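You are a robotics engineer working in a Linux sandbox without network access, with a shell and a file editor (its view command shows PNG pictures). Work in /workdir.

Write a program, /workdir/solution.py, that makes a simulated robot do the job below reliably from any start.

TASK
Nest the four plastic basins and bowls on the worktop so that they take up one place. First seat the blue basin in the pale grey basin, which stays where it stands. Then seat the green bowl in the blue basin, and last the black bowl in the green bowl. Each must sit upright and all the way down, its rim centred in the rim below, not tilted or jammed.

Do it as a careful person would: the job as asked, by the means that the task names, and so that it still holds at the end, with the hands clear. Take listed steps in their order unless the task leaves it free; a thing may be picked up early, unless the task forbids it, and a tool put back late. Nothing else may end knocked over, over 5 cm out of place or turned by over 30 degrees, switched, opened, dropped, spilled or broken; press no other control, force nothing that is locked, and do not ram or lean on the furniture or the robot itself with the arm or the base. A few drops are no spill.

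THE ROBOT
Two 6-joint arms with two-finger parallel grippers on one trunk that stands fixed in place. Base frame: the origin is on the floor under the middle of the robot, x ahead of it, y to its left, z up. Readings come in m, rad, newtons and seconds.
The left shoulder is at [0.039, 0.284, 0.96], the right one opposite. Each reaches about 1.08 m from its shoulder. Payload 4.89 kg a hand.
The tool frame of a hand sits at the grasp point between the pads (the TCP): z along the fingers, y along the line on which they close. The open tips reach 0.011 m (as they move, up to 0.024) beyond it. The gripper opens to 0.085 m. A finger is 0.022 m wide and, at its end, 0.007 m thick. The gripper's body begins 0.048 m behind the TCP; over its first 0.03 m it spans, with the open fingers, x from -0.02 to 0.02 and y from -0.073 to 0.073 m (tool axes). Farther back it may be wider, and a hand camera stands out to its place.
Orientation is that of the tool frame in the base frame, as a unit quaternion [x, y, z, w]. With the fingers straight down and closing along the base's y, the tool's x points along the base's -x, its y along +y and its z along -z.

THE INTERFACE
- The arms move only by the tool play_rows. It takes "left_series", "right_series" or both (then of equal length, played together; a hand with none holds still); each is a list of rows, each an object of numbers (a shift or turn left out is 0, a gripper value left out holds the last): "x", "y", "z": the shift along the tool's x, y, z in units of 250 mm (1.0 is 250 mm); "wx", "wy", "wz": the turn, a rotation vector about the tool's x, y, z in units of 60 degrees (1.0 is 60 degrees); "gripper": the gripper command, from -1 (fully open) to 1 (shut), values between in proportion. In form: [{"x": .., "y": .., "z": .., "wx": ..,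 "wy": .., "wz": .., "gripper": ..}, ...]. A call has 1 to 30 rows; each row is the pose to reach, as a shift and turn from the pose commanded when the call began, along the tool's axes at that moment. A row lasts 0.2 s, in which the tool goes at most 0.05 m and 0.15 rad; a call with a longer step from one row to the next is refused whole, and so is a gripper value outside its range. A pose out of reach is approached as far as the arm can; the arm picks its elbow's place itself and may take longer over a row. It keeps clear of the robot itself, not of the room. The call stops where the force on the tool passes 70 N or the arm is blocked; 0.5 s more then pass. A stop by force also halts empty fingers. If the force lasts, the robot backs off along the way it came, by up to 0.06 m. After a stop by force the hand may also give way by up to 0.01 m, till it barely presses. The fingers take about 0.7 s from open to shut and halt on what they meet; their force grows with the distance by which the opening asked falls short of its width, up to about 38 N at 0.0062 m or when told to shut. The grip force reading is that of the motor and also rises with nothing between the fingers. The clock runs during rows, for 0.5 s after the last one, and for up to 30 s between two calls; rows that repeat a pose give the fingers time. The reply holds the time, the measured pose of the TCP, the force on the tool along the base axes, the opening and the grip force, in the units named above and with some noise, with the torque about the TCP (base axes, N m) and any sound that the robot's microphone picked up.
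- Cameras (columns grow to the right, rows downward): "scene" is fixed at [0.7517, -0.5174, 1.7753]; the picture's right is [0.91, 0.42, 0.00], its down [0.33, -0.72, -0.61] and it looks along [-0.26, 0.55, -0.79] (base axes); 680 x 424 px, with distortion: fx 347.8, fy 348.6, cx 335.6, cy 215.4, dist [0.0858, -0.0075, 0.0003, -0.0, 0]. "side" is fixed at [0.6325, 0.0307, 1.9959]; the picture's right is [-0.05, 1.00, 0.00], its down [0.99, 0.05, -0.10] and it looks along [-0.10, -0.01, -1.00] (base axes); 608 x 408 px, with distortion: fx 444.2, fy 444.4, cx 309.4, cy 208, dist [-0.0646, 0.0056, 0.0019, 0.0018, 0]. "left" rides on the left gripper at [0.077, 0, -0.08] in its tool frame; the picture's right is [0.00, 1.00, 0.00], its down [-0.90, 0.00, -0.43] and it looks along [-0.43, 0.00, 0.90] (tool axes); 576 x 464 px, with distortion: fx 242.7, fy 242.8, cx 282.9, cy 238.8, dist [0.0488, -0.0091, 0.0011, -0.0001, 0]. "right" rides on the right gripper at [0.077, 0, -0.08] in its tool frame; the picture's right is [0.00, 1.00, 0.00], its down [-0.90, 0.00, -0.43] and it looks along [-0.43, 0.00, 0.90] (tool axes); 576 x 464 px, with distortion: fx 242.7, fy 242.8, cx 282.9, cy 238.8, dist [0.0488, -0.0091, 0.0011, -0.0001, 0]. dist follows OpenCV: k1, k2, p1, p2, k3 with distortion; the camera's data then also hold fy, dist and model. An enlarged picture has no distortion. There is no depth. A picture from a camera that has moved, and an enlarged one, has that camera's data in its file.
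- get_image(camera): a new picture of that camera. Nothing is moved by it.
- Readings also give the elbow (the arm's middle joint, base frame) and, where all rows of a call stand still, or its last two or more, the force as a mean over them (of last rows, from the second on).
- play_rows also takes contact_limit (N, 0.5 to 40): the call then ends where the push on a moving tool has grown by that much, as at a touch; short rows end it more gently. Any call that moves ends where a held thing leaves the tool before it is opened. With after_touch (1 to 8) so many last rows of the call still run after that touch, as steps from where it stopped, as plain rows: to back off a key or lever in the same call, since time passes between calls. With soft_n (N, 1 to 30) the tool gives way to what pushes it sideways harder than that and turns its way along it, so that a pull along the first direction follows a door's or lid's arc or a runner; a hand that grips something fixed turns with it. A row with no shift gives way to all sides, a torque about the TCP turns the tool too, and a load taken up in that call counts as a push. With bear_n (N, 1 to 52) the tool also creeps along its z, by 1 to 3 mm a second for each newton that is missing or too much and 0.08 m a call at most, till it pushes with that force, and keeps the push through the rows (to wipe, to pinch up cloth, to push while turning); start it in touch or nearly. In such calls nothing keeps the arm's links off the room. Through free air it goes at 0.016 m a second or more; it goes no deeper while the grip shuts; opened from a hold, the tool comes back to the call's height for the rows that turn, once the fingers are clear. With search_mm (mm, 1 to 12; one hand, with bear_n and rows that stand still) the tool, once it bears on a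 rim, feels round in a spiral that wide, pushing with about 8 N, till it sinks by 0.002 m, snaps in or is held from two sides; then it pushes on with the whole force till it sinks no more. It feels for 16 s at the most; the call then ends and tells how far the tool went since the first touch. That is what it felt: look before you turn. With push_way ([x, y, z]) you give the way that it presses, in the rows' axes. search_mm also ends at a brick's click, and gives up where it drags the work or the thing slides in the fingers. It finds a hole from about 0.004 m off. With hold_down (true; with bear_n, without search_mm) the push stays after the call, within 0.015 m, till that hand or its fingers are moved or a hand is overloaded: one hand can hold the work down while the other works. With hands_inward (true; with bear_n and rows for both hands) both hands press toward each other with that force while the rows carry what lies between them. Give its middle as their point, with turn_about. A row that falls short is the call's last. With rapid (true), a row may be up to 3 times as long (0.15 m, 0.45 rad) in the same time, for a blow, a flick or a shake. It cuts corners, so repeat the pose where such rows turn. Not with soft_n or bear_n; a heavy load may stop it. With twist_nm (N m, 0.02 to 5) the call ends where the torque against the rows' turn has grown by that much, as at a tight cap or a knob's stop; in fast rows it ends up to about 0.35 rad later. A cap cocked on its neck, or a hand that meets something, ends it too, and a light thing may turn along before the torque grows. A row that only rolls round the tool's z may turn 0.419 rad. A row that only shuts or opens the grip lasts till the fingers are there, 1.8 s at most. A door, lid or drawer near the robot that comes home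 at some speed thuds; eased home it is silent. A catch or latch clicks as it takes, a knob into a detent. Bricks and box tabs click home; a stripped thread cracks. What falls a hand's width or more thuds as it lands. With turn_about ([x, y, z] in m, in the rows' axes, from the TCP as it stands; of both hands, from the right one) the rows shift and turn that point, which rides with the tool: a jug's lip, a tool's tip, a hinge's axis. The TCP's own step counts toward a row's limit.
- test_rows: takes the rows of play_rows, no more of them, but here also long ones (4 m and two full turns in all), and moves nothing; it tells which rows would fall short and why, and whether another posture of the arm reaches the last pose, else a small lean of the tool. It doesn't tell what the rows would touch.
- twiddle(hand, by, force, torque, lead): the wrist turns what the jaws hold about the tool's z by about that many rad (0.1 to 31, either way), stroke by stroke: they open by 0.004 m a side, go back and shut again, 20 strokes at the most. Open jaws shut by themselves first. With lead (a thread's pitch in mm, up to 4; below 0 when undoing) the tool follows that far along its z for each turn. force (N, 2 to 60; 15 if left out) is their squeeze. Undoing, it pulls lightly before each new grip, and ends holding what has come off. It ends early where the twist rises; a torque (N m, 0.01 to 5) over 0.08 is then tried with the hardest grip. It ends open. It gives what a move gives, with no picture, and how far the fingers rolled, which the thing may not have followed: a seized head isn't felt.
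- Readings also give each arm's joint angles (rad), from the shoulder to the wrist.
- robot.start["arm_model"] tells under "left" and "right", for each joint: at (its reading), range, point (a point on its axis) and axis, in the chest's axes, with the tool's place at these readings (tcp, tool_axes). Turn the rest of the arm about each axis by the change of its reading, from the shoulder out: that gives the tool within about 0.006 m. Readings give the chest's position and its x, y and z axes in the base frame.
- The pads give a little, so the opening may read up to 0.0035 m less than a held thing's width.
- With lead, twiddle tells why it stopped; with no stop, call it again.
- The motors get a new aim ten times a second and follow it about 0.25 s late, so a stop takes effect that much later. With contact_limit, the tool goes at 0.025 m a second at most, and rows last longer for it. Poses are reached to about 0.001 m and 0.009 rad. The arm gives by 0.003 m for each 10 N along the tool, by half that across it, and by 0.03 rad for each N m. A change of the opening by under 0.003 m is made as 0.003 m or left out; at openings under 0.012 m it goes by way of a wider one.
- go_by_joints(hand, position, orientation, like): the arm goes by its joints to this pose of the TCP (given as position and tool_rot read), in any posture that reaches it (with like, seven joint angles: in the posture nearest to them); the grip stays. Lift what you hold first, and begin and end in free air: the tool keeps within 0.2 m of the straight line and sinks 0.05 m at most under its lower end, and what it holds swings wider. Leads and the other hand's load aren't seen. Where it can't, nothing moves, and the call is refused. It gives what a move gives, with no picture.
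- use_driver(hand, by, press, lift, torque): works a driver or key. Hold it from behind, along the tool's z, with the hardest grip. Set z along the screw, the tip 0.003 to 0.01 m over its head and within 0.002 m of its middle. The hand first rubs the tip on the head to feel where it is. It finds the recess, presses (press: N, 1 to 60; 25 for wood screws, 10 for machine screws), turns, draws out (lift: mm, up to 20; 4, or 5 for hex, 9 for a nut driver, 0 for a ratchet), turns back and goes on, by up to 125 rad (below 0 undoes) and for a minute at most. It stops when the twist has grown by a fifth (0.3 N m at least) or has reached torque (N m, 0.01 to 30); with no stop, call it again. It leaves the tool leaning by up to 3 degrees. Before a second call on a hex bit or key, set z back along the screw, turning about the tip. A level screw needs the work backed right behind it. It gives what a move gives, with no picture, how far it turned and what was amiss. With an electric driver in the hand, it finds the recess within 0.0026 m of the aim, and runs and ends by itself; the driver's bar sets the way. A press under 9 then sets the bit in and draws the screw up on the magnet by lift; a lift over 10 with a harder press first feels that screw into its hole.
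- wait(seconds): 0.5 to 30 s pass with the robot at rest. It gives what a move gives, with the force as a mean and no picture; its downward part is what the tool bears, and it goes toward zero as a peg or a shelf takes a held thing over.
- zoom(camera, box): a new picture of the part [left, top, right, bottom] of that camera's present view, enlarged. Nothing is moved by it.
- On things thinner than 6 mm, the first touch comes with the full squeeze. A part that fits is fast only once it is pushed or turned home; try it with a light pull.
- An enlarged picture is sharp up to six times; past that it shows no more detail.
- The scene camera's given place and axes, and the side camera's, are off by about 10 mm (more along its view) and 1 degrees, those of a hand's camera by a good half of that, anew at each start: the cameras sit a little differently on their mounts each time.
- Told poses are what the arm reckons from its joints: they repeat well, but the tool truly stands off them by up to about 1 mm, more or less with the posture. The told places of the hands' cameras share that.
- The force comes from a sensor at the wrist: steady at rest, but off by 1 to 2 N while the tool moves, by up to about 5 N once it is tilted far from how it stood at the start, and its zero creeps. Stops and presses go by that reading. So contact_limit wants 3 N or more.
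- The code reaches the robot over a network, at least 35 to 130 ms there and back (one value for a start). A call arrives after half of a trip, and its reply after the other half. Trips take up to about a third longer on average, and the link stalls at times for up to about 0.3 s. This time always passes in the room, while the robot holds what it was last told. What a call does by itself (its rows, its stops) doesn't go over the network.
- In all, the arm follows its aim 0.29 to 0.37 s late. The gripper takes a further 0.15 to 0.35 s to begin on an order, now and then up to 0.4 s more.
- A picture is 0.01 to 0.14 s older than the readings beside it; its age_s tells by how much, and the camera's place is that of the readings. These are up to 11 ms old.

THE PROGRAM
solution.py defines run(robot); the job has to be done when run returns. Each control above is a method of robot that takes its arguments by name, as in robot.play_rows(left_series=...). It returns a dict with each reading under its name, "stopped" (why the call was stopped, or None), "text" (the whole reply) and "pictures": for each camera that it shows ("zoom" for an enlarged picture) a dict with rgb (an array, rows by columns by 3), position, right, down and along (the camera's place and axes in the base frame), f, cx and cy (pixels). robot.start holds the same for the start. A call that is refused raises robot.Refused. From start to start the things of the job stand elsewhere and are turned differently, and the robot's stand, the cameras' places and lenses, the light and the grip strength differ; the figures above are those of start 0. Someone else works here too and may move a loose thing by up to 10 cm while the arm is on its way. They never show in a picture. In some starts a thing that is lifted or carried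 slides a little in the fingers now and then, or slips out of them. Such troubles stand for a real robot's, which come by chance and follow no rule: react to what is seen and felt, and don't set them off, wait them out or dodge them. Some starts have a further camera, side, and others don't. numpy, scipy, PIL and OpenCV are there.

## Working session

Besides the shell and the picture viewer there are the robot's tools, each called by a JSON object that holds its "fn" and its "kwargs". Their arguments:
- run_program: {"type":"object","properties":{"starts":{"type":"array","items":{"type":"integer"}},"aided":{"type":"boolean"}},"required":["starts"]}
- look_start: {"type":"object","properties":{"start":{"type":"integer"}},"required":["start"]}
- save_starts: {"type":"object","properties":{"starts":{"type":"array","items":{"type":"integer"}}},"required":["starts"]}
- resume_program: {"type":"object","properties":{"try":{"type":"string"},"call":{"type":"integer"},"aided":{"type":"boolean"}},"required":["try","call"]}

Start 0 reads:
time_s: 0.0
left_position: [0.518, 0.2142, 1.214]
left_tool_rot: [0.0, 1.0, 0.0, 0.0]
left_ft_force: [0.0, 0.0, 0.0]
left_wrist_torque: [0.0, 0.0, 0.0]
left_finger_gap: 0.0853
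left_grasp_force: 0.1
left_joint angles: [0.152, -0.003, 0.0, 1.393, 1.389, 1.571, 0.152]
left_elbow: [0.057, 0.4131, 1.385]
right_position: [0.4531, -0.1414, 1.2131]
right_tool_rot: [0.0, 1.0, 0.0, 0.001]
right_ft_force: [0.0, 0.0, 0.0]
right_wrist_torque: [0.0, 0.0, 0.0]
right_finger_gap: 0.0853
right_grasp_force: 0.0
right_joint angles: [0.335, -0.054, 0.0, 1.443, 1.391, 1.571, 0.335]
right_elbow: [0.0361, -0.4209, 1.3839]
chest position: [0.0, 0.0, 0.96]
chest axes: [[1.0, 0.0, 0.0], [0.0, 1.0, 0.0], [0.0, 0.0, 1.0]]
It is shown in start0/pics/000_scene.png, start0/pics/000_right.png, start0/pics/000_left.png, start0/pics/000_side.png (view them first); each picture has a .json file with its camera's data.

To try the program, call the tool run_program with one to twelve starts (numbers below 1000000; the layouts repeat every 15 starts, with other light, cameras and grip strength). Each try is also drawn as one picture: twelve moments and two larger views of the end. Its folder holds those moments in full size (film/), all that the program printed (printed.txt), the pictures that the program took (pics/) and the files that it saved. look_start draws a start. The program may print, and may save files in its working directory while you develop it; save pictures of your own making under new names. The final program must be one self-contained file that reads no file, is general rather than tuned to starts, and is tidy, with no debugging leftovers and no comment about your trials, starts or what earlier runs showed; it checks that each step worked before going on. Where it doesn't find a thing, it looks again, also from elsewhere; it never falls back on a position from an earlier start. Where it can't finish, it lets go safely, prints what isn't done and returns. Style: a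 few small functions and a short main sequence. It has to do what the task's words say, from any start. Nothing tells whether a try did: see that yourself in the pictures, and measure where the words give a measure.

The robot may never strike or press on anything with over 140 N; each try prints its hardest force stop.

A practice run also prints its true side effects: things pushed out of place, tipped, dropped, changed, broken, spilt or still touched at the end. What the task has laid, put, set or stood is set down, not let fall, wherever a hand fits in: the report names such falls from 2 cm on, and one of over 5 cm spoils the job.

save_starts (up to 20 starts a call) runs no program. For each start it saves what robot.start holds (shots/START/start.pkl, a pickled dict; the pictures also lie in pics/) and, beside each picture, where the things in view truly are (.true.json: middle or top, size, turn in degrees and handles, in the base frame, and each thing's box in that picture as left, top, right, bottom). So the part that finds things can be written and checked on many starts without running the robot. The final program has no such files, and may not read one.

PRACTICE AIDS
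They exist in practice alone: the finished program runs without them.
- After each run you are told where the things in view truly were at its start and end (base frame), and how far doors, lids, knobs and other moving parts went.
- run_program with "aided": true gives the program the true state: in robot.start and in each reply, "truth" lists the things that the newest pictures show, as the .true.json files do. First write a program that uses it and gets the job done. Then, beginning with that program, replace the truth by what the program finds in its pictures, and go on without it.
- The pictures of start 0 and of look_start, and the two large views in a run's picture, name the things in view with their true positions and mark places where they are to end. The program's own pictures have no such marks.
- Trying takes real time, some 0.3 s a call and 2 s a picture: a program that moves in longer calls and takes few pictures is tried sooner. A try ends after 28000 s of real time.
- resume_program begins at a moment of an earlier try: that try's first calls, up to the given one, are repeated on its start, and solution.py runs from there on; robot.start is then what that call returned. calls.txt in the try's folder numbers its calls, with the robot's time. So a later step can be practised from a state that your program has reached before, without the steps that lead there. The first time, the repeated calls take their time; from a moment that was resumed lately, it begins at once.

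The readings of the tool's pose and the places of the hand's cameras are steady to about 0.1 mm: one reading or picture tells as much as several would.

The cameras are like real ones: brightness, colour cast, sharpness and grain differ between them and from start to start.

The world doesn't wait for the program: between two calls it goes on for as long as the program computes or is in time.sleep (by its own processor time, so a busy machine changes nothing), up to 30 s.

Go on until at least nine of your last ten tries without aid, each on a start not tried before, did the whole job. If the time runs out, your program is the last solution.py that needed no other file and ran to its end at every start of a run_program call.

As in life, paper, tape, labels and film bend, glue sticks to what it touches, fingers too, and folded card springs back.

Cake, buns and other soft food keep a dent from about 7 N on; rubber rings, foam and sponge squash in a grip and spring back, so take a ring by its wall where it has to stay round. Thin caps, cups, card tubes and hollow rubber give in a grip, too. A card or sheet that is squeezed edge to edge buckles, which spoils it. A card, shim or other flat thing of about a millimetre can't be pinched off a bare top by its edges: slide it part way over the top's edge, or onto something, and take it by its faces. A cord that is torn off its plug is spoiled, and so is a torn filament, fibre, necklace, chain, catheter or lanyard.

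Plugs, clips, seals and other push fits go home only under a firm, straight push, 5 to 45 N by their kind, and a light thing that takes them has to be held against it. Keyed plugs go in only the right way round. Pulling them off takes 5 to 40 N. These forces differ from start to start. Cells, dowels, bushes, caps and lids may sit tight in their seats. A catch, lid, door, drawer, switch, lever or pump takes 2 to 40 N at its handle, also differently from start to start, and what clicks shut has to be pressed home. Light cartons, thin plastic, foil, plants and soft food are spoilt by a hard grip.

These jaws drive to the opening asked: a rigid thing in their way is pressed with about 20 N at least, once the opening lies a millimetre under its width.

```bash
cd /workdir; ls -laR . | head -50; cat start0/pics/*.json; nproc; python3 -c "import cv2,scipy,numpy;print(cv2.__version__,scipy.__version__,numpy.__version__)"
```

```text
.:
total 16
drwxr-xr-x  4 agent agent 4096 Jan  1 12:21 .
drwxr-xr-x 22 root  root  4096 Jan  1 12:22 ..
drwxr-xr-x  2 agent agent 4096 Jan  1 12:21 pics
drwxr-xr-x  3 agent agent 4096 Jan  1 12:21 start0

./pics:
total 8
drwxr-xr-x 2 agent agent 4096 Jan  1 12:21 .
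drwxr-xr-x 4 agent agent 4096 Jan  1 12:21 ..

./start0:
total 12
drwxr-xr-x 3 agent agent 4096 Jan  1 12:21 .
drwxr-xr-x 4 agent agent 4096 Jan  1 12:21 ..
drwxr-xr-x 2 agent agent 4096 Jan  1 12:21 pics

./start0/pics:
total 1408
drwxr-xr-x 2 agent agent   4096 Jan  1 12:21 .
drwxr-xr-x 3 agent agent   4096 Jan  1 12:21 ..
-rw-r--r-- 1 agent agent    274 Jan  1  1970 000_left.json
-rw-r--r-- 1 agent agent 296748 Jan  1  1970 000_left.png
-rw-r--r-- 1 agent agent    276 Jan  1  1970 000_right.json
-rw-r--r-- 1 agent agent 353265 Jan  1  1970 000_right.png
-rw-r--r-- 1 agent agent    272 Jan  1  1970 000_scene.json
-rw-r--r-- 1 agent agent 441902 Jan  1  1970 000_scene.png
-rw-r--r-- 1 agent agent    276 Jan  1  1970 000_side.json
-rw-r--r-- 1 agent agent 317875 Jan  1  1970 000_side.png
{"position": [0.4414, 0.2144, 1.2939], "right": [-0.0002, 1.0, -0.0014], "down": [0.903, 0.0007, 0.4297], "along": [0.4297, -0.0011, -0.903], "f": 242.7, "cx": 282.9, "cy": 238.8, "fy": 242.8, "dist": [0.0488, -0.0091, 0.0011, -0.0001, 0], "model": "radial", "age_s": 0.025}{"position": [0.3762, -0.1411, 1.2926], "right": [-0.0004, 1.0, -0.0009], "down": [0.9027, 0.0008, 0.4302], "along": [0.4302, -0.0007, -0.9027], "f": 242.7, "cx": 282.9, "cy": 238.8, "fy": 242.8, "dist": [0.0488, -0.0091, 0.0011, -0.0001, 0], "model": "radial", "age_s": 0.03}{"position": [0.7517, -0.5174, 1.7753], "right": [0.9072, 0.4208, 0.0], "down": [0.3339, -0.7199, -0.6085], "along": [-0.256, 0.552, -0.7936], "f": 347.8, "cx": 335.6, "cy": 215.4, "fy": 348.6, "dist": [0.0858, -0.0075, 0.0003, -0.0, 0], "model": "radial", "age_s": 0.035}{"position": [0.6325, 0.0307, 1.9959], "right": [-0.0549, 0.9985, 0.0], "down": [0.9938, 0.0546, -0.0973], "along": [-0.0971, -0.0053, -0.9953], "f": 444.2, "cx": 309.4, "cy": 208.0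, "fy": 444.4, "dist": [-0.0646, 0.0056, 0.0019, 0.0018, 0], "model": "radial", "age_s": 0.027}2
4.12.0 1.16.1 2.3.5
```

View /workdir/start0/pics/000_scene.png

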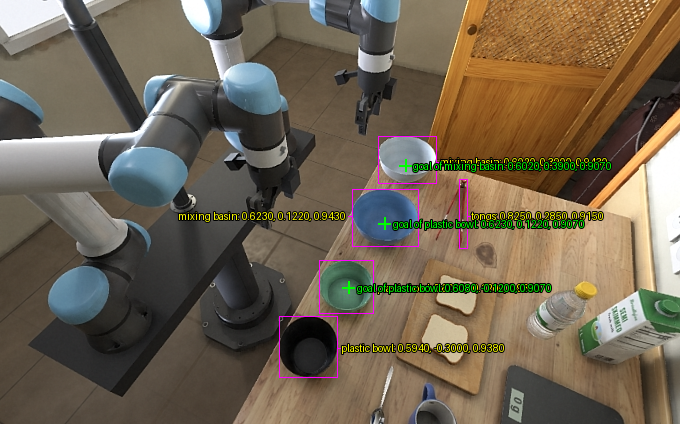

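View /workdir/start0/pics/000_side.png

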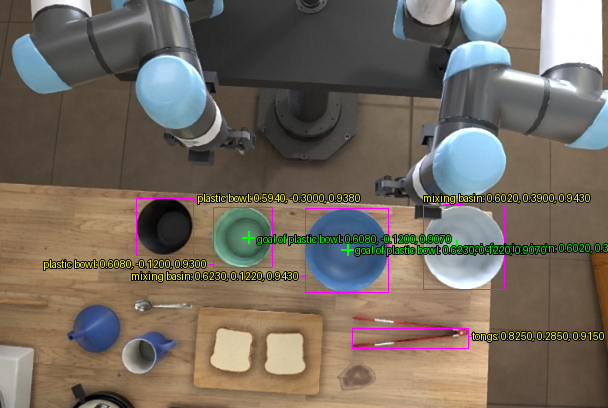

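View /workdir/start0/pics/000_left.png

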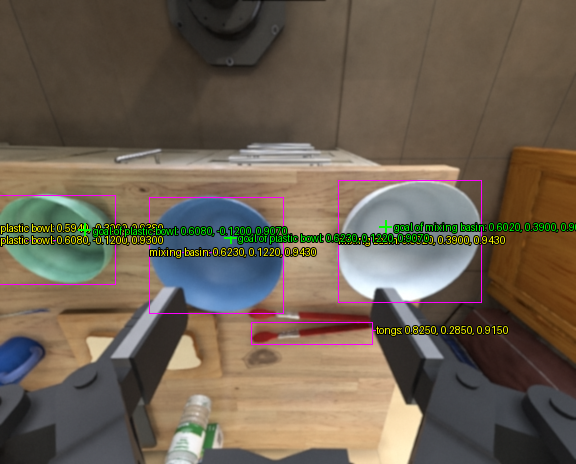

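View /workdir/start0/pics/000_right.png

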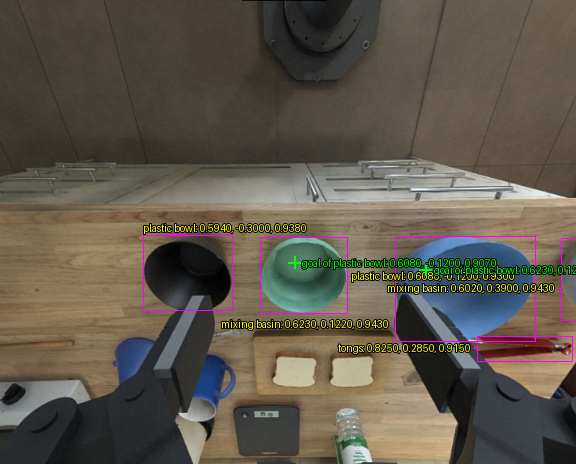

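{"fn": "save_starts", "kwargs": {"starts": [0,1,2,3,4,5,6,7,8,9,10,11,12,13,14,15,16,17,18,19]}}

```text
shots/0: start.pkl, pics/000_scene.true.json, pics/000_right.true.json, pics/000_left.true.json, pics/000_side.true.json
shots/1: start.pkl, pics/000_scene.true.json, pics/000_right.true.json, pics/000_left.true.json, pics/000_side.true.json
shots/2: start.pkl, pics/000_scene.true.json, pics/000_right.true.json, pics/000_left.true.json, pics/000_side.true.json
shots/3: start.pkl, pics/000_scene.true.json, pics/000_right.true.json, pics/000_left.true.json, pics/000_side.true.json
shots/4: start.pkl, pics/000_scene.true.json, pics/000_right.true.json, pics/000_left.true.json, pics/000_side.true.json
shots/5: start.pkl, pics/000_scene.true.json, pics/000_right.true.json, pics/000_left.true.json, pics/000_side.true.json
shots/6: start.pkl, pics/000_scene.true.json, pics/000_right.true.json, pics/000_left.true.json, pics/000_side.true.json
shots/7: start.pkl, pics/000_scene.true.json, pics/000_right.true.json, pics/000_left.true.json, pics/000_side.true.json
shots/8: start.pkl, pics/000_scene.true.json, pics/000_right.true.json, pics/000_left.true.json, pics/000_side.true.json
shots/9: start.pkl, pics/000_scene.true.json, pics/000_right.true.json, pics/000_left.true.json, pics/000_side.true.json
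shots/10: start.pkl, pics/000_scene.true.json, pics/000_right.true.json, pics/000_left.true.json, pics/000_side.true.json
shots/11: start.pkl, pics/000_scene.true.json, pics/000_right.true.json, pics/000_left.true.json, pics/000_side.true.json
shots/12: start.pkl, pics/000_scene.true.json, pics/000_right.true.json, pics/000_left.true.json, pics/000_side.true.json
shots/13: start.pkl, pics/000_scene.true.json, pics/000_right.true.json, pics/000_left.true.json, pics/000_side.true.json
shots/14: start.pkl, pics/000_scene.true.json, pics/000_right.true.json, pics/000_left.true.json, pics/000_side.true.json
shots/15: start.pkl, pics/000_scene.true.json, pics/000_right.true.json, pics/000_left.true.json, pics/000_side.true.json
shots/16: start.pkl, pics/000_scene.true.json, pics/000_right.true.json, pics/000_left.true.json, pics/000_side.true.json
shots/17: start.pkl, pics/000_scene.true.json, pics/000_right.true.json, pics/000_left.true.json, pics/000_side.true.json
shots/18: start.pkl, pics/000_scene.true.json, pics/000_right.true.json, pics/000_left.true.json, pics/000_side.true.json
shots/19: start.pkl, pics/000_scene.true.json, pics/000_right.true.json, pics/000_left.true.json, pics/000_side.true.json
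```

```bash
cd /workdir; ls -R shots/0 shots/1; cat shots/0/pics/000_scene.true.json; echo; python3 -c "
import pickle
s=pickle.load(open('shots/0/start.pkl','rb'))
for k,v in s.items():
    if k=='pictures':
        for c,p in v.items(): print(c,{a:(b if a!='rgb' else b.shape) for a,b in p.items()})
    else: print(k,':',v)
"
```

```text
shots/0:
pics
start.pkl

shots/0/pics:
000_left.json
000_left.png
000_left.true.json
000_right.json
000_right.png
000_right.true.json
000_scene.json
000_scene.png
000_scene.true.json
000_side.json
000_side.png
000_side.true.json

shots/1:
pics
start.pkl

shots/1/pics:
000_left.json
000_left.png
000_left.true.json
000_right.json
000_right.png
000_right.true.json
000_scene.json
000_scene.png
000_scene.true.json
000_side.json
000_side.png
000_side.true.json
{"time_s": 0.0, "things": [{"name": "mixing basin", "centre": [0.623, 0.122, 0.943], "size": [0.19, 0.19, 0.086], "yaw": 104.0, "tilt": 0, "foot_top_z": [0.9, 0.986], "box": [352, 189, 418, 246]}, {"name": "mixing basin", "top": [0.602, 0.39, 0.904], "size": [0.075, 0.075], "yaw": 145.0}, {"name": "plastic bowl", "centre": [0.608, -0.12, 0.93], "size": [0.14, 0.14, 0.06], "yaw": -77.0, "tilt": 0, "foot_top_z": [0.9, 0.96], "box": [319, 260, 373, 313]}, {"name": "mixing basin", "top": [0.623, 0.122, 0.904], "size": [0.075, 0.075], "yaw": 104.0}, {"name": "plastic bowl", "centre": [0.594, -0.3, 0.938], "size": [0.132, 0.132, 0.076], "yaw": 88.0, "tilt": 0, "foot_top_z": [0.9, 0.976], "box": [279, 316, 337, 377]}, {"name": "mint bowl", "top": [0.608, -0.12, 0.904], "size": [0.073, 0.073], "yaw": -77.0}, {"name": "mixing basin", "centre": [0.602, 0.39, 0.943], "size": [0.19, 0.19, 0.086], "yaw": 145.0, "tilt": 0, "foot_top_z": [0.9, 0.986], "box": [378, 136, 436, 183]}, {"name": "tongs",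 "centre": [0.825, 0.285, 0.915], "size": [0.269, 0.045, 0.03], "yaw": -87.0, "tilt": 0, "foot_top_z": [0.9, 0.93], "handles": [[0.809, 0.316, 0.915]], "box": [459, 179, 467, 248]}]}
stopped : None
text : time_s: 0.0
left_position: [0.518, 0.2142, 1.214]
left_tool_rot: [0.0, 1.0, 0.0, 0.0]
left_ft_force: [0.0, 0.0, 0.0]
left_wrist_torque: [0.0, 0.0, 0.0]
left_finger_gap: 0.0853
left_grasp_force: 0.1
left_joint angles: [0.152, -0.003, 0.0, 1.393, 1.389, 1.571, 0.152]
left_elbow: [0.057, 0.4131, 1.385]
right_position: [0.4531, -0.1414, 1.2131]
right_tool_rot: [0.0, 1.0, 0.0, 0.001]
right_ft_force: [0.0, 0.0, 0.0]
right_wrist_torque: [0.0, 0.0, 0.0]
right_finger_gap: 0.0853
right_grasp_force: 0.0
right_joint angles: [0.335, -0.054, 0.0, 1.443, 1.391, 1.571, 0.335]
right_elbow: [0.0361, -0.4209, 1.3839]
chest position: [0.0, 0.0, 0.96]
chest axes: [[1.0, 0.0, 0.0], [0.0, 1.0, 0.0], [0.0, 0.0, 1.0]]
time_s : 0.0
left_position : [0.518, 0.2142, 1.214]
left_tool_rot : [0.0, 1.0, 0.0, 0.0]
left_ft_force : [0.0, 0.0, 0.0]
left_wrist_torque : [0.0, 0.0, 0.0]
left_finger_gap : 0.0853
left_grasp_force : 0.1
left_joint angles : [0.152, -0.003, 0.0, 1.393, 1.389, 1.571, 0.152]
left_elbow : [0.057, 0.4131, 1.385]
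right_position : [0.4531, -0.1414, 1.2131]
right_tool_rot : [0.0, 1.0, 0.0, 0.001]
right_ft_force : [0.0, 0.0, 0.0]
right_wrist_torque : [0.0, 0.0, 0.0]
right_finger_gap : 0.0853
right_grasp_force : 0.0
right_joint angles : [0.335, -0.054, 0.0, 1.443, 1.391, 1.571, 0.335]
right_elbow : [0.0361, -0.4209, 1.3839]
chest position : [0.0, 0.0, 0.96]
chest axes : [[1.0, 0.0, 0.0], [0.0, 1.0, 0.0], [0.0, 0.0, 1.0]]
scene {'position': array([ 0.7517, -0.5174,  1.7753]), 'right': array([0.9072, 0.4208, 0.    ]), 'down': array([ 0.3339, -0.7199, -0.6085]), 'along': array([-0.256 ,  0.552 , -0.7936]), 'f': 347.8, 'cx': 335.6, 'cy': 215.4, 'fy': 348.6, 'dist': array([ 0.0858, -0.0075,  0.0003, -0.    ,  0.    ]), 'model': 'radial', 'age_s': 0.035, 'rgb': (424, 680, 3)}
right {'position': array([ 0.3762, -0.1411,  1.2926]), 'right': array([-4.e-04,  1.e+00, -9.e-04]), 'down': array([9.027e-01, 8.000e-04, 4.302e-01]), 'along': array([ 4.302e-01, -7.000e-04, -9.027e-01]), 'f': 242.7, 'cx': 282.9, 'cy': 238.8, 'fy': 242.8, 'dist': array([ 0.0488, -0.0091,  0.0011, -0.0001,  0.    ]), 'model': 'radial', 'age_s': 0.03, 'rgb': (464, 576, 3)}
left {'position': array([0.4414, 0.2144, 1.2939]), 'right': array([-2.0e-04,  1.0e+00, -1.4e-03]), 'down': array([9.030e-01, 7.000e-04, 4.297e-01]), 'along': array([ 0.4297, -0.0011, -0.903 ]), 'f': 242.7, 'cx': 282.9, 'cy': 238.8, 'fy': 242.8, 'dist': array([ 0.0488, -0.0091,  0.0011, -0.0001,  0.    ]), 'model': 'radial', 'age_s': 0.025, 'rgb': (464, 576, 3)}
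side {'position': array([0.6325, 0.0307, 1.9959]), 'right': array([-0.0549,  0.9985,  0.    ]), 'down': array([ 0.9938,  0.0546, -0.0973]), 'along': array([-0.0971, -0.0053, -0.9953]), 'f': 444.2, 'cx': 309.4, 'cy': 208.0, 'fy': 444.4, 'dist': array([-0.0646,  0.0056,  0.0019,  0.0018,  0.    ]), 'model': 'radial', 'age_s': 0.027, 'rgb': (408, 608, 3)}
arm_model : {'left': {'at': [0.15202, -0.00401, 0.0, 1.3926, 1.38893, 1.57115, 0.15167], 'range': [[-2.96706, 2.96706], [-1.65806, 1.95477], [0.0, 0.0], [0.03491, 2.86234], [-1.15192, 4.76475], [-2.96706, 2.96706], [-3.05433, 3.05433]], 'point': [[0.06, 0.42, 0.0], [0.0391, 0.2836, 0.0], [0.0391, 0.2836, 0.0], [0.0573, 0.4133, 0.425], [0.4383, 0.355, 0.496], [0.4191, 0.2294, 0.496], [0.518, 0.2143, 0.3961]], 'axis': [[0.0, 0.0, -1.0], [0.1514, 0.9885, 0.0], [0.0, 0.0, 0.0], [0.1514, 0.9885, 0.0], [-0.1514, -0.9885, 0.0], [0.9885, -0.1514, 0.0004], [-0.0005, -0.0002, 1.0]], 'slides': [False, False, False, False, False, False, False], 'tcp': [0.5181, 0.2143, 0.254], 'tool_axes': [[-1.0, 0.0003, -0.0005], [0.0003, 1.0, 0.0002], [0.0005, 0.0002, -1.0]]}, 'right': {'at': [0.33493, -0.05463, 0.0, 1.44391, 1.39068, 1.5708, 0.33475], 'range': [[-2.96706, 2.96706], [-1.65806, 1.95477], [0.0, 0.0], [0.03491, 2.86234], [-1.15192, 4.76475], [-2.96706, 2.96706], [-3.05433, 3.05433]], 'point': [[0.06, -0.42, 0.0], [0.0146, -0.2897, 0.0], [0.0146, -0.2897, 0.0], [0.0358, -0.421, 0.4244], [0.4, -0.2943, 0.4951], [0.3582, -0.1743, 0.4951], [0.4528, -0.1414, 0.3952]], 'axis': [[0.0, 0.0, 1.0], [-0.3287, 0.9444, 0.0], [0.0, 0.0, 0.0], [-0.3287, 0.9444, 0.0], [0.3287, -0.9444, 0.0], [-0.9444, -0.3287, -0.0013], [0.0013, 0.0004, -1.0]], 'slides': [False, False, False, False, False, False, False], 'tcp': [0.453, -0.1414, 0.2532], 'tool_axes': [[-1.0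, -0.0002, -0.0013], [-0.0002, 1.0, 0.0004], [0.0013, 0.0004, -1.0]]}}
```

```bash
cd /workdir; python3 -c "
import pickle,json,glob
for i in range(20):
    s=pickle.load(open(f'shots/{i}/start.pkl','rb'))
    print('--',i,list(s['pictures']),s['left_position'],s['right_position'],s['chest position'], {c:(p['rgb'].shape[:2],p['f']) for c,p in s['pictures'].items()})
    seen=set()
    for f in glob.glob(f'shots/{i}/pics/*.true.json'):
        for t in json.load(open(f))['things']:
            if 'centre' in t:
                k=(t['name'],tuple(t['centre']),tuple(t['size']),tuple(t['foot_top_z']))
                if k not in seen: seen.add(k)
    for k in sorted(seen,key=lambda k:k[1][1]): print('   ',k)
"
```

```text
-- 0 ['scene', 'right', 'left', 'side'] [0.518, 0.2142, 1.214] [0.4531, -0.1414, 1.2131] [0.0, 0.0, 0.96] {'scene': ((424, 680), 347.8), 'right': ((464, 576), 242.7), 'left': ((464, 576), 242.7), 'side': ((408, 608), 444.2)}
    ('plastic bowl', (0.594, -0.3, 0.938), (0.132, 0.132, 0.076), (0.9, 0.976))
    ('plastic bowl', (0.608, -0.12, 0.93), (0.14, 0.14, 0.06), (0.9, 0.96))
    ('mixing basin', (0.623, 0.122, 0.943), (0.19, 0.19, 0.086), (0.9, 0.986))
    ('tongs', (0.825, 0.285, 0.915), (0.269, 0.045, 0.03), (0.9, 0.93))
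    ('mixing basin', (0.602, 0.39, 0.943), (0.19, 0.19, 0.086), (0.9, 0.986))
-- 1 ['scene', 'right', 'left', 'side'] [0.3481, 0.1719, 1.2844] [0.445, -0.165, 1.221] [-0.0001, -0.0001, 0.9601] {'scene': ((424, 680), 510.5), 'right': ((464, 576), 242.7), 'left': ((464, 576), 242.7), 'side': ((408, 608), 453.4)}
    ('plastic bowl', (0.648, -0.298, 0.938), (0.132, 0.132, 0.076), (0.9, 0.976))
    ('plastic bowl', (0.67, -0.114, 0.93), (0.14, 0.14, 0.06), (0.9, 0.96))
    ('mixing basin', (0.7, 0.1, 0.943), (0.19, 0.19, 0.086), (0.9, 0.986))
-- 2 ['scene', 'right', 'left', 'side'] [0.491, 0.2706, 1.2048] [0.3711, -0.1139, 1.3065] [-0.0001, -0.0, 0.9601] {'scene': ((424, 680), 414.5), 'right': ((464, 576), 242.7), 'left': ((464, 576), 242.7), 'side': ((408, 608), 412.0)}
    ('plastic bowl', (0.629, -0.383, 0.938), (0.132, 0.132, 0.076), (0.9, 0.976))
    ('plastic bowl', (0.664, -0.068, 0.93), (0.14, 0.14, 0.06), (0.9, 0.96))
    ('mixing basin', (0.61, 0.142, 0.943), (0.19, 0.19, 0.086), (0.9, 0.986))
    ('mixing basin', (0.638, 0.434, 0.943), (0.19, 0.19, 0.086), (0.9, 0.986))
-- 3 ['scene', 'right', 'left', 'side'] [0.3799, 0.0796, 1.2404] [0.5651, -0.3601, 1.1976] [0.0, -0.0001, 0.96] {'scene': ((424, 680), 336.8), 'right': ((464, 576), 242.7), 'left': ((464, 576), 242.7), 'side': ((408, 608), 414.7)}
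    ('plastic bowl', (0.677, -0.552, 0.938), (0.132, 0.132, 0.076), (0.9, 0.976))
    ('teaspoon', (0.835, -0.36, 0.907), (0.14, 0.029, 0.014), (0.9, 0.914))
    ('mug', (0.93, -0.36, 0.947), (0.116, 0.078, 0.095), (0.9, 0.995))
    ('plastic bowl', (0.679, -0.17, 0.93), (0.14, 0.14, 0.06), (0.9, 0.96))
    ('mixing basin', (0.706, 0.019, 0.943), (0.19, 0.19, 0.086), (0.9, 0.986))
-- 4 ['scene', 'right', 'left', 'side'] [0.4209, 0.2169, 1.2542] [0.4184, -0.2241, 1.2662] [0.0001, -0.0001, 0.96] {'scene': ((424, 680), 408.0), 'right': ((464, 576), 242.7), 'left': ((464, 576), 242.7), 'side': ((408, 608), 313.4)}
    ('plastic bowl', (0.737, -0.444, 0.938), (0.132, 0.132, 0.076), (0.9, 0.976))
    ('plastic bowl', (0.718, -0.129, 0.93), (0.14, 0.14, 0.06), (0.9, 0.96))
    ('mixing basin', (0.743, 0.132, 0.943), (0.19, 0.19, 0.086), (0.9, 0.986))
-- 5 ['scene', 'right', 'left', 'side'] [0.3856, 0.0446, 1.2776] [0.4128, -0.2331, 1.2636] [0.0001, 0.0001, 0.9601] {'scene': ((424, 680), 447.4), 'right': ((464, 576), 242.7), 'left': ((464, 576), 242.7), 'side': ((408, 608), 416.1)}
    ('plastic bowl', (0.768, -0.575, 0.938), (0.132, 0.132, 0.076), (0.9, 0.976))
    ('plastic bowl', (0.709, -0.371, 0.93), (0.14, 0.14, 0.06), (0.9, 0.96))
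    ('mixing basin', (0.718, 0.041, 0.943), (0.19, 0.19, 0.086), (0.9, 0.986))
-- 6 ['scene', 'right', 'left', 'side'] [0.4258, 0.2087, 1.2616] [0.4482, -0.1556, 1.2306] [0.0, 0.0001, 0.9599] {'scene': ((424, 680), 405.2), 'right': ((464, 576), 242.7), 'left': ((464, 576), 242.7), 'side': ((408, 608), 427.1)}
    ('plastic bowl', (0.723, -0.267, 0.938), (0.132, 0.132, 0.076), (0.9, 0.976))
    ('plastic bowl', (0.667, -0.079, 0.93), (0.14, 0.14, 0.06), (0.9, 0.96))
    ('mixing basin', (0.748, 0.122, 0.943), (0.19, 0.19, 0.086), (0.9, 0.986))
-- 7 ['scene', 'right', 'left', 'side'] [0.4697, 0.0617, 1.1771] [0.4817, -0.3876, 1.2631] [0.0, 0.0001, 0.96] {'scene': ((424, 680), 465.3), 'right': ((464, 576), 242.7), 'left': ((464, 576), 242.7), 'side': ((408, 608), 315.8)}
    ('plastic bowl', (0.571, -0.523, 0.938), (0.132, 0.132, 0.076), (0.9, 0.976))
    ('plastic bowl', (0.62, -0.308, 0.93), (0.14, 0.14, 0.06), (0.9, 0.96))
    ('mixing basin', (0.604, 0.044, 0.943), (0.19, 0.19, 0.086), (0.9, 0.986))
    ('mixing basin', (0.635, 0.309, 0.943), (0.19, 0.19, 0.086), (0.9, 0.986))
-- 8 ['scene', 'right', 'left', 'side'] [0.44, 0.174, 1.2249] [0.5085, -0.2358, 1.2211] [0.0001, -0.0001, 0.9599] {'scene': ((424, 680), 452.5), 'right': ((464, 576), 242.7), 'left': ((464, 576), 242.7), 'side': ((408, 608), 312.6)}
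    ('plastic bowl', (0.703, -0.391, 0.938), (0.132, 0.132, 0.076), (0.9, 0.976))
    ('plastic bowl', (0.646, -0.194, 0.93), (0.14, 0.14, 0.06), (0.9, 0.96))
    ('mixing basin', (0.659, 0.061, 0.943), (0.19, 0.19, 0.086), (0.9, 0.986))
    ('mixing basin', (0.666, 0.306, 0.943), (0.19, 0.19, 0.086), (0.9, 0.986))
-- 9 ['scene', 'right', 'left', 'side'] [0.3812, 0.0735, 1.2762] [0.4321, -0.1948, 1.2377] [-0.0, -0.0001, 0.9601] {'scene': ((424, 680), 392.0), 'right': ((464, 576), 242.7), 'left': ((464, 576), 242.7), 'side': ((408, 608), 524.8)}
    ('plastic bowl', (0.678, -0.472, 0.938), (0.132, 0.132, 0.076), (0.9, 0.976))
    ('plastic bowl', (0.639, -0.236, 0.93), (0.14, 0.14, 0.06), (0.9, 0.96))
    ('mixing basin', (0.637, 0.068, 0.943), (0.19, 0.19, 0.086), (0.9, 0.986))
-- 10 ['scene', 'right', 'left', 'side'] [0.3695, 0.1183, 1.2916] [0.4668, -0.3097, 1.2253] [-0.0, 0.0001, 0.96] {'scene': ((424, 680), 339.7), 'right': ((464, 576), 242.7), 'left': ((464, 576), 242.7), 'side': ((408, 608), 463.5)}
    ('plastic bowl', (0.649, -0.465, 0.938), (0.132, 0.132, 0.076), (0.9, 0.976))
    ('plastic bowl', (0.62, -0.152, 0.93), (0.14, 0.14, 0.06), (0.9, 0.96))
    ('mixing basin', (0.7, 0.05, 0.943), (0.19, 0.19, 0.086), (0.9, 0.986))
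-- 11 ['scene', 'right', 'left', 'side'] [0.5336, 0.2701, 1.2043] [0.4564, -0.1291, 1.2315] [0.0, -0.0002, 0.9599] {'scene': ((424, 680), 560.1), 'right': ((464, 576), 242.7), 'left': ((464, 576), 242.7), 'side': ((408, 608), 442.5)}
    ('plastic bowl', (0.732, -0.478, 0.938), (0.132, 0.132, 0.076), (0.9, 0.976))
    ('plastic bowl', (0.655, -0.059, 0.93), (0.14, 0.14, 0.06), (0.9, 0.96))
    ('mixing basin', (0.667, 0.17, 0.943), (0.19, 0.19, 0.086), (0.9, 0.986))
    ('mixing basin', (0.646, 0.416, 0.943), (0.19, 0.19, 0.086), (0.9, 0.986))
-- 12 ['scene', 'right', 'left', 'side'] [0.4528, 0.1407, 1.2123] [0.3299, -0.2042, 1.3048] [0.0001, 0.0001, 0.96] {'scene': ((424, 680), 417.1), 'right': ((464, 576), 242.7), 'left': ((464, 576), 242.7), 'side': ((408, 608), 317.7)}
    ('plastic bowl', (0.644, -0.576, 0.938), (0.132, 0.132, 0.076), (0.9, 0.976))
    ('plastic bowl', (0.615, -0.108, 0.93), (0.14, 0.14, 0.06), (0.9, 0.96))
    ('mixing basin', (0.65, 0.1, 0.943), (0.19, 0.19, 0.086), (0.9, 0.986))
    ('mixing basin', (0.623, 0.315, 0.943), (0.19, 0.19, 0.086), (0.9, 0.986))
-- 13 ['scene', 'right', 'left', 'side'] [0.3646, 0.1326, 1.2624] [0.5151, -0.2935, 1.2259] [0.0001, -0.0001, 0.96] {'scene': ((424, 680), 444.5), 'right': ((464, 576), 242.7), 'left': ((464, 576), 242.7), 'side': ((408, 608), 417.2)}
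    ('plastic bowl', (0.664, -0.485, 0.938), (0.132, 0.132, 0.076), (0.9, 0.976))
    ('teaspoon', (0.785, -0.31, 0.907), (0.14, 0.029, 0.014), (0.9, 0.914))
    ('plastic bowl', (0.574, -0.138, 0.93), (0.14, 0.14, 0.06), (0.9, 0.96))
    ('mixing basin', (0.644, 0.071, 0.943), (0.19, 0.19, 0.086), (0.9, 0.986))
    ('mixing basin', (0.593, 0.339, 0.943), (0.19, 0.19, 0.086), (0.9, 0.986))
-- 14 ['scene', 'right', 'left', 'side'] [0.3584, 0.1472, 1.2847] [0.4429, -0.1688, 1.2473] [0.0, 0.0, 0.96] {'scene': ((424, 680), 465.8), 'right': ((464, 576), 242.7), 'left': ((464, 576), 242.7), 'side': ((408, 608), 287.9)}
    ('plastic bowl', (0.683, -0.486, 0.938), (0.132, 0.132, 0.076), (0.9, 0.976))
    ('plastic bowl', (0.748, -0.171, 0.93), (0.14, 0.14, 0.06), (0.9, 0.96))
    ('mixing basin', (0.723, 0.123, 0.943), (0.19, 0.19, 0.086), (0.9, 0.986))
-- 15 ['scene', 'right', 'left', 'side'] [0.4855, 0.2801, 1.2542] [0.452, -0.1428, 1.2189] [0.0, -0.0001, 0.9601] {'scene': ((424, 680), 342.9), 'right': ((464, 576), 242.7), 'left': ((464, 576), 242.7), 'side': ((408, 608), 524.8)}
    ('plastic bowl', (0.594, -0.3, 0.938), (0.132, 0.132, 0.076), (0.9, 0.976))
    ('plastic bowl', (0.608, -0.12, 0.93), (0.14, 0.14, 0.06), (0.9, 0.96))
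    ('mixing basin', (0.623, 0.122, 0.943), (0.19, 0.19, 0.086), (0.9, 0.986))
    ('mixing basin', (0.602, 0.39, 0.943), (0.19, 0.19, 0.086), (0.9, 0.986))
-- 16 ['scene', 'right', 'left', 'side'] [0.3666, 0.1287, 1.285] [0.4279, -0.2042, 1.2654] [0.0001, 0.0001, 0.9599] {'scene': ((424, 680), 375.6), 'right': ((464, 576), 242.7), 'left': ((464, 576), 242.7), 'side': ((408, 608), 483.2)}
    ('plastic bowl', (0.648, -0.298, 0.938), (0.132, 0.132, 0.076), (0.9, 0.976))
    ('plastic bowl', (0.67, -0.114, 0.93), (0.14, 0.14, 0.06), (0.9, 0.96))
    ('mixing basin', (0.7, 0.1, 0.943), (0.19, 0.19, 0.086), (0.9, 0.986))
-- 17 ['scene', 'right', 'left', 'side'] [0.3571, 0.151, 1.281] [0.4384, -0.1816, 1.2383] [-0.0, -0.0001, 0.9599] {'scene': ((424, 680), 433.0), 'right': ((464, 576), 242.7), 'left': ((464, 576), 242.7), 'side': ((408, 608), 311.6)}
    ('plastic bowl', (0.629, -0.383, 0.938), (0.132, 0.132, 0.076), (0.9, 0.976))
    ('plastic bowl', (0.664, -0.068, 0.93), (0.14, 0.14, 0.06), (0.9, 0.96))
    ('mixing basin', (0.61, 0.142, 0.943), (0.19, 0.19, 0.086), (0.9, 0.986))
-- 18 ['scene', 'right', 'left', 'side'] [0.4572, 0.1257, 1.228] [0.4051, -0.2463, 1.2715] [-0.0001, -0.0001, 0.9602] {'scene': ((424, 680), 342.3), 'right': ((464, 576), 242.7), 'left': ((464, 576), 242.7), 'side': ((408, 608), 326.5)}
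    ('plastic bowl', (0.677, -0.552, 0.938), (0.132, 0.132, 0.076), (0.9, 0.976))
    ('plastic bowl', (0.679, -0.17, 0.93), (0.14, 0.14, 0.06), (0.9, 0.96))
    ('mixing basin', (0.706, 0.019, 0.943), (0.19, 0.19, 0.086), (0.9, 0.986))
    ('mixing basin', (0.692, 0.314, 0.943), (0.19, 0.19, 0.086), (0.9, 0.986))
-- 19 ['scene', 'right', 'left', 'side'] [0.4499, 0.1503, 1.2103] [0.4393, -0.1775, 1.2488] [-0.0, -0.0, 0.9601] {'scene': ((424, 680), 406.4), 'right': ((464, 576), 242.7), 'left': ((464, 576), 242.7), 'side': ((408, 608), 357.3)}
    ('plastic bowl', (0.737, -0.444, 0.938), (0.132, 0.132, 0.076), (0.9, 0.976))
    ('plastic bowl', (0.718, -0.129, 0.93), (0.14, 0.14, 0.06), (0.9, 0.96))
    ('mixing basin', (0.743, 0.132, 0.943), (0.19, 0.19, 0.086), (0.9, 0.986))
    ('mixing basin', (0.709, 0.381, 0.943), (0.19, 0.19, 0.086), (0.9, 0.986))
```

```bash
cd /workdir; mkdir -p dev; python3 -c "
import cv2,numpy as np
for n,r in enumerate([range(0,9),range(9,18)]):
    ims=[cv2.resize(cv2.imread(f'shots/{i}/pics/000_scene.png'),(640,400)) for i in r]
    for i,im in zip(r,ims): cv2.putText(im,str(i),(5,25),0,1,(0,0,255),2)
    cv2.imwrite(f'dev/m{n}.png',np.vstack([np.hstack(ims[k*3:k*3+3]) for k in range(3)]))
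"
```

```text
(no output)
```

View /workdir/dev/m0.png

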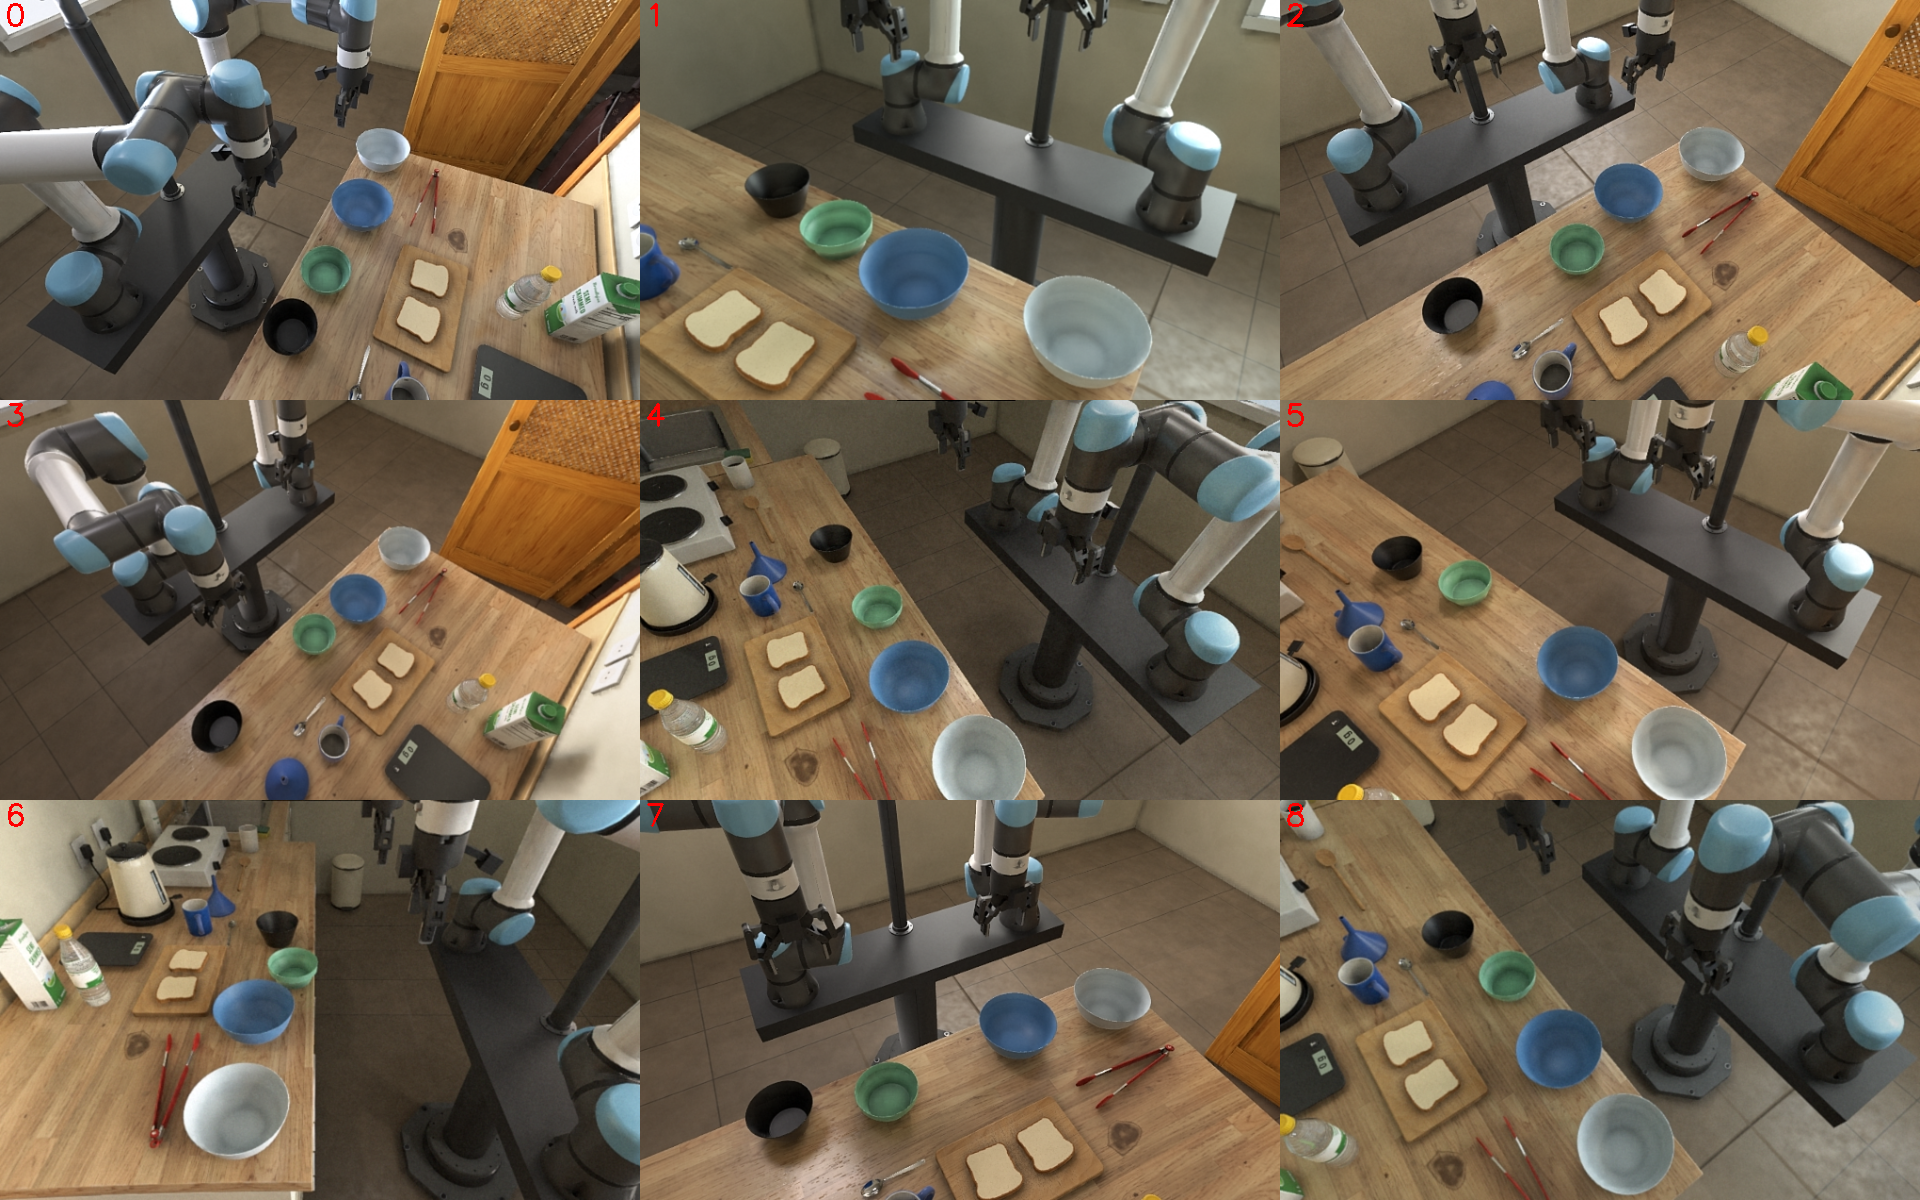

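View /workdir/dev/m1.png

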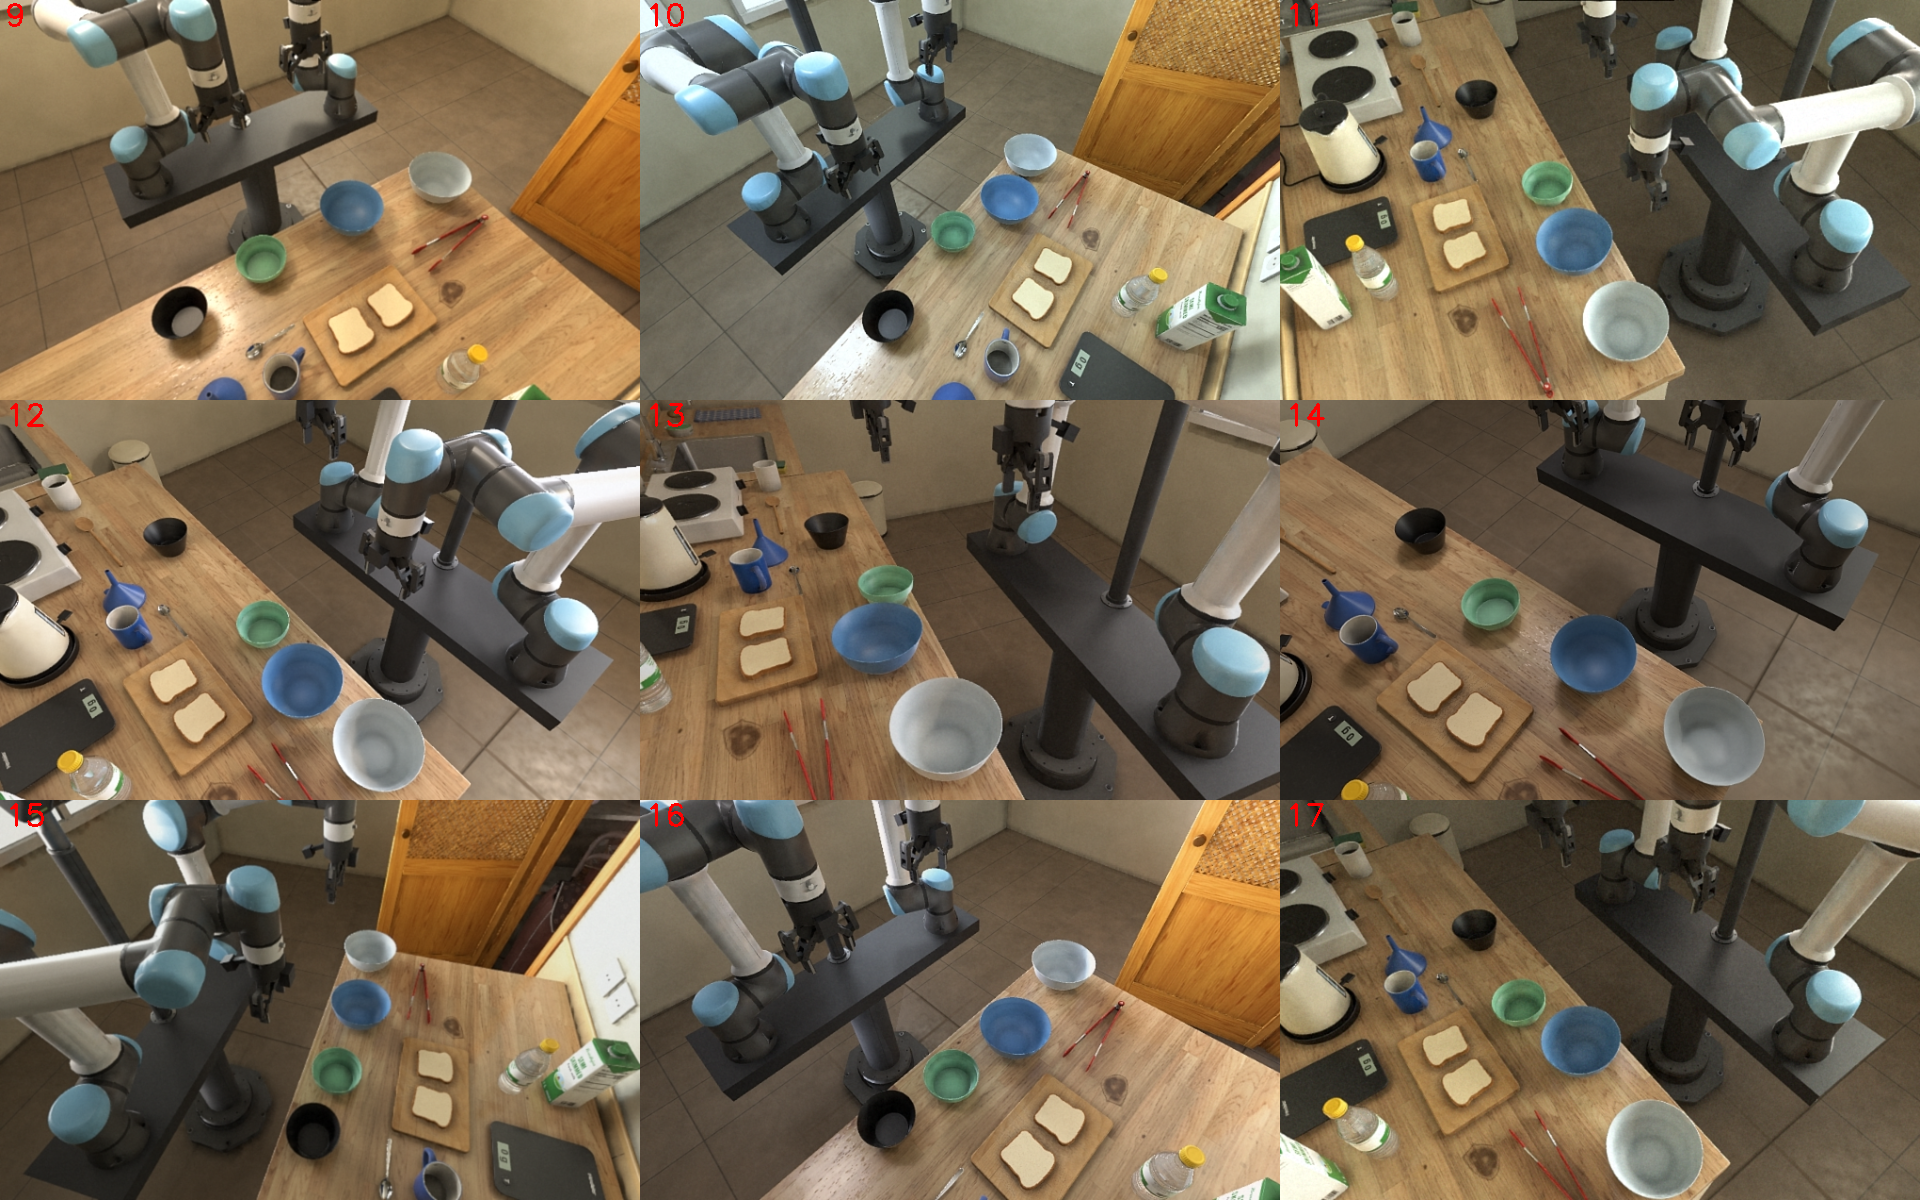

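```bash
cd /workdir; cat > solution.py <<'EOF'
import numpy as np, pickle
from scipy.spatial.transform import Rotation as Rot
DOWN = Rot.from_quat([0,1,0,0])
def run(robot):
    st = {'r': robot.start}
    def pose(h):
        r = st['r']; return np.array(r[h+'_position']), Rot.from_quat(r[h+'_tool_rot'])
    def rows(h,p,R,step=0.045):
        p0,R0 = pose(h)
        d = R0.inv().apply(np.array(p)-p0); w=(R0.inv()*R).as_rotvec()
        n = int(max(1,np.ceil(np.linalg.norm(d)/step),np.ceil(np.linalg.norm(w)/0.14)))
        return [dict(zip(['x','y','z','wx','wy','wz'],[float(v) for v in np.r_[d/0.25,w/np.radians(60)]*k/n])) for k in range(1,n+1)]
    def go(h,p,R):
        rs=rows(h,p,R)
        print('test',robot.test_rows(**{h+'_series':rs}))
        st['r']=robot.play_rows(**{h+'_series':rs})
        print(st['r']['text'], list(st['r'].get('pictures',{})))
    def zoom_at(h,P,rad,name):
        r=robot.get_image(camera=h); c=r['pictures'][h]
        print(list(r.keys()))
        d=np.array(P)-c['position']; z=d@c['along']
        u=c['cx']+c['f']*(d@c['right'])/z; v=c['cy']+c['f']*(d@c['down'])/z; s=c['f']*rad/z
        r=robot.zoom(camera=h,box=[int(u-s),int(v-s*.7),int(u+s),int(v+s*.7)])
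        z=r['pictures']['zoom']
        print(name,[int(u-s),int(v-s*.7),int(u+s),int(v+s*.7)],{k:(v if k!='rgb' else v.shape) for k,v in z.items()}, r['text'])
        pickle.dump((c,z),open(name+'.pkl','wb'))
    R = Rot.from_euler('y',-64.5,degrees=True)*DOWN
    go('left',[0.47,0.122,1.15],R)
    go('left',[0.47,0.122,1.02],R)
    zoom_at('left',[0.623,0.122,0.943],0.12,'blue')
    go('left',[0.47,0.122,1.2],R)
    go('left',[0.47,0.25,1.25],DOWN)
    go('right',[0.47,-0.12,1.15],R)
    go('right',[0.47,-0.12,0.995],R)
    zoom_at('right',[0.608,-0.12,0.93],0.09,'green')
    go('right',[0.47,-0.12,1.15],R)
    R2=Rot.from_euler('z',0,degrees=True)*R
    go('right',[0.47,-0.3,1.15],R)
    go('right',[0.47,-0.3,1.01],R)
    zoom_at('right',[0.594,-0.3,0.938],0.09,'black')
    go('right',[0.47,-0.3,1.2],R)
    go('right',[0.55,-0.3,1.15],DOWN)
    zoom_at('right',[0.594,-0.3,0.938],0.11,'black_top')
    go('right',[0.57,-0.12,1.15],DOWN)
    zoom_at('right',[0.608,-0.12,0.93],0.11,'green_top')
    go('right',[0.45,-0.3,1.25],DOWN)
    go('left',[0.57,0.122,1.2],DOWN)
    zoom_at('left',[0.623,0.122,0.943],0.15,'blue_top')
EOF
```

```text
(no output)
```

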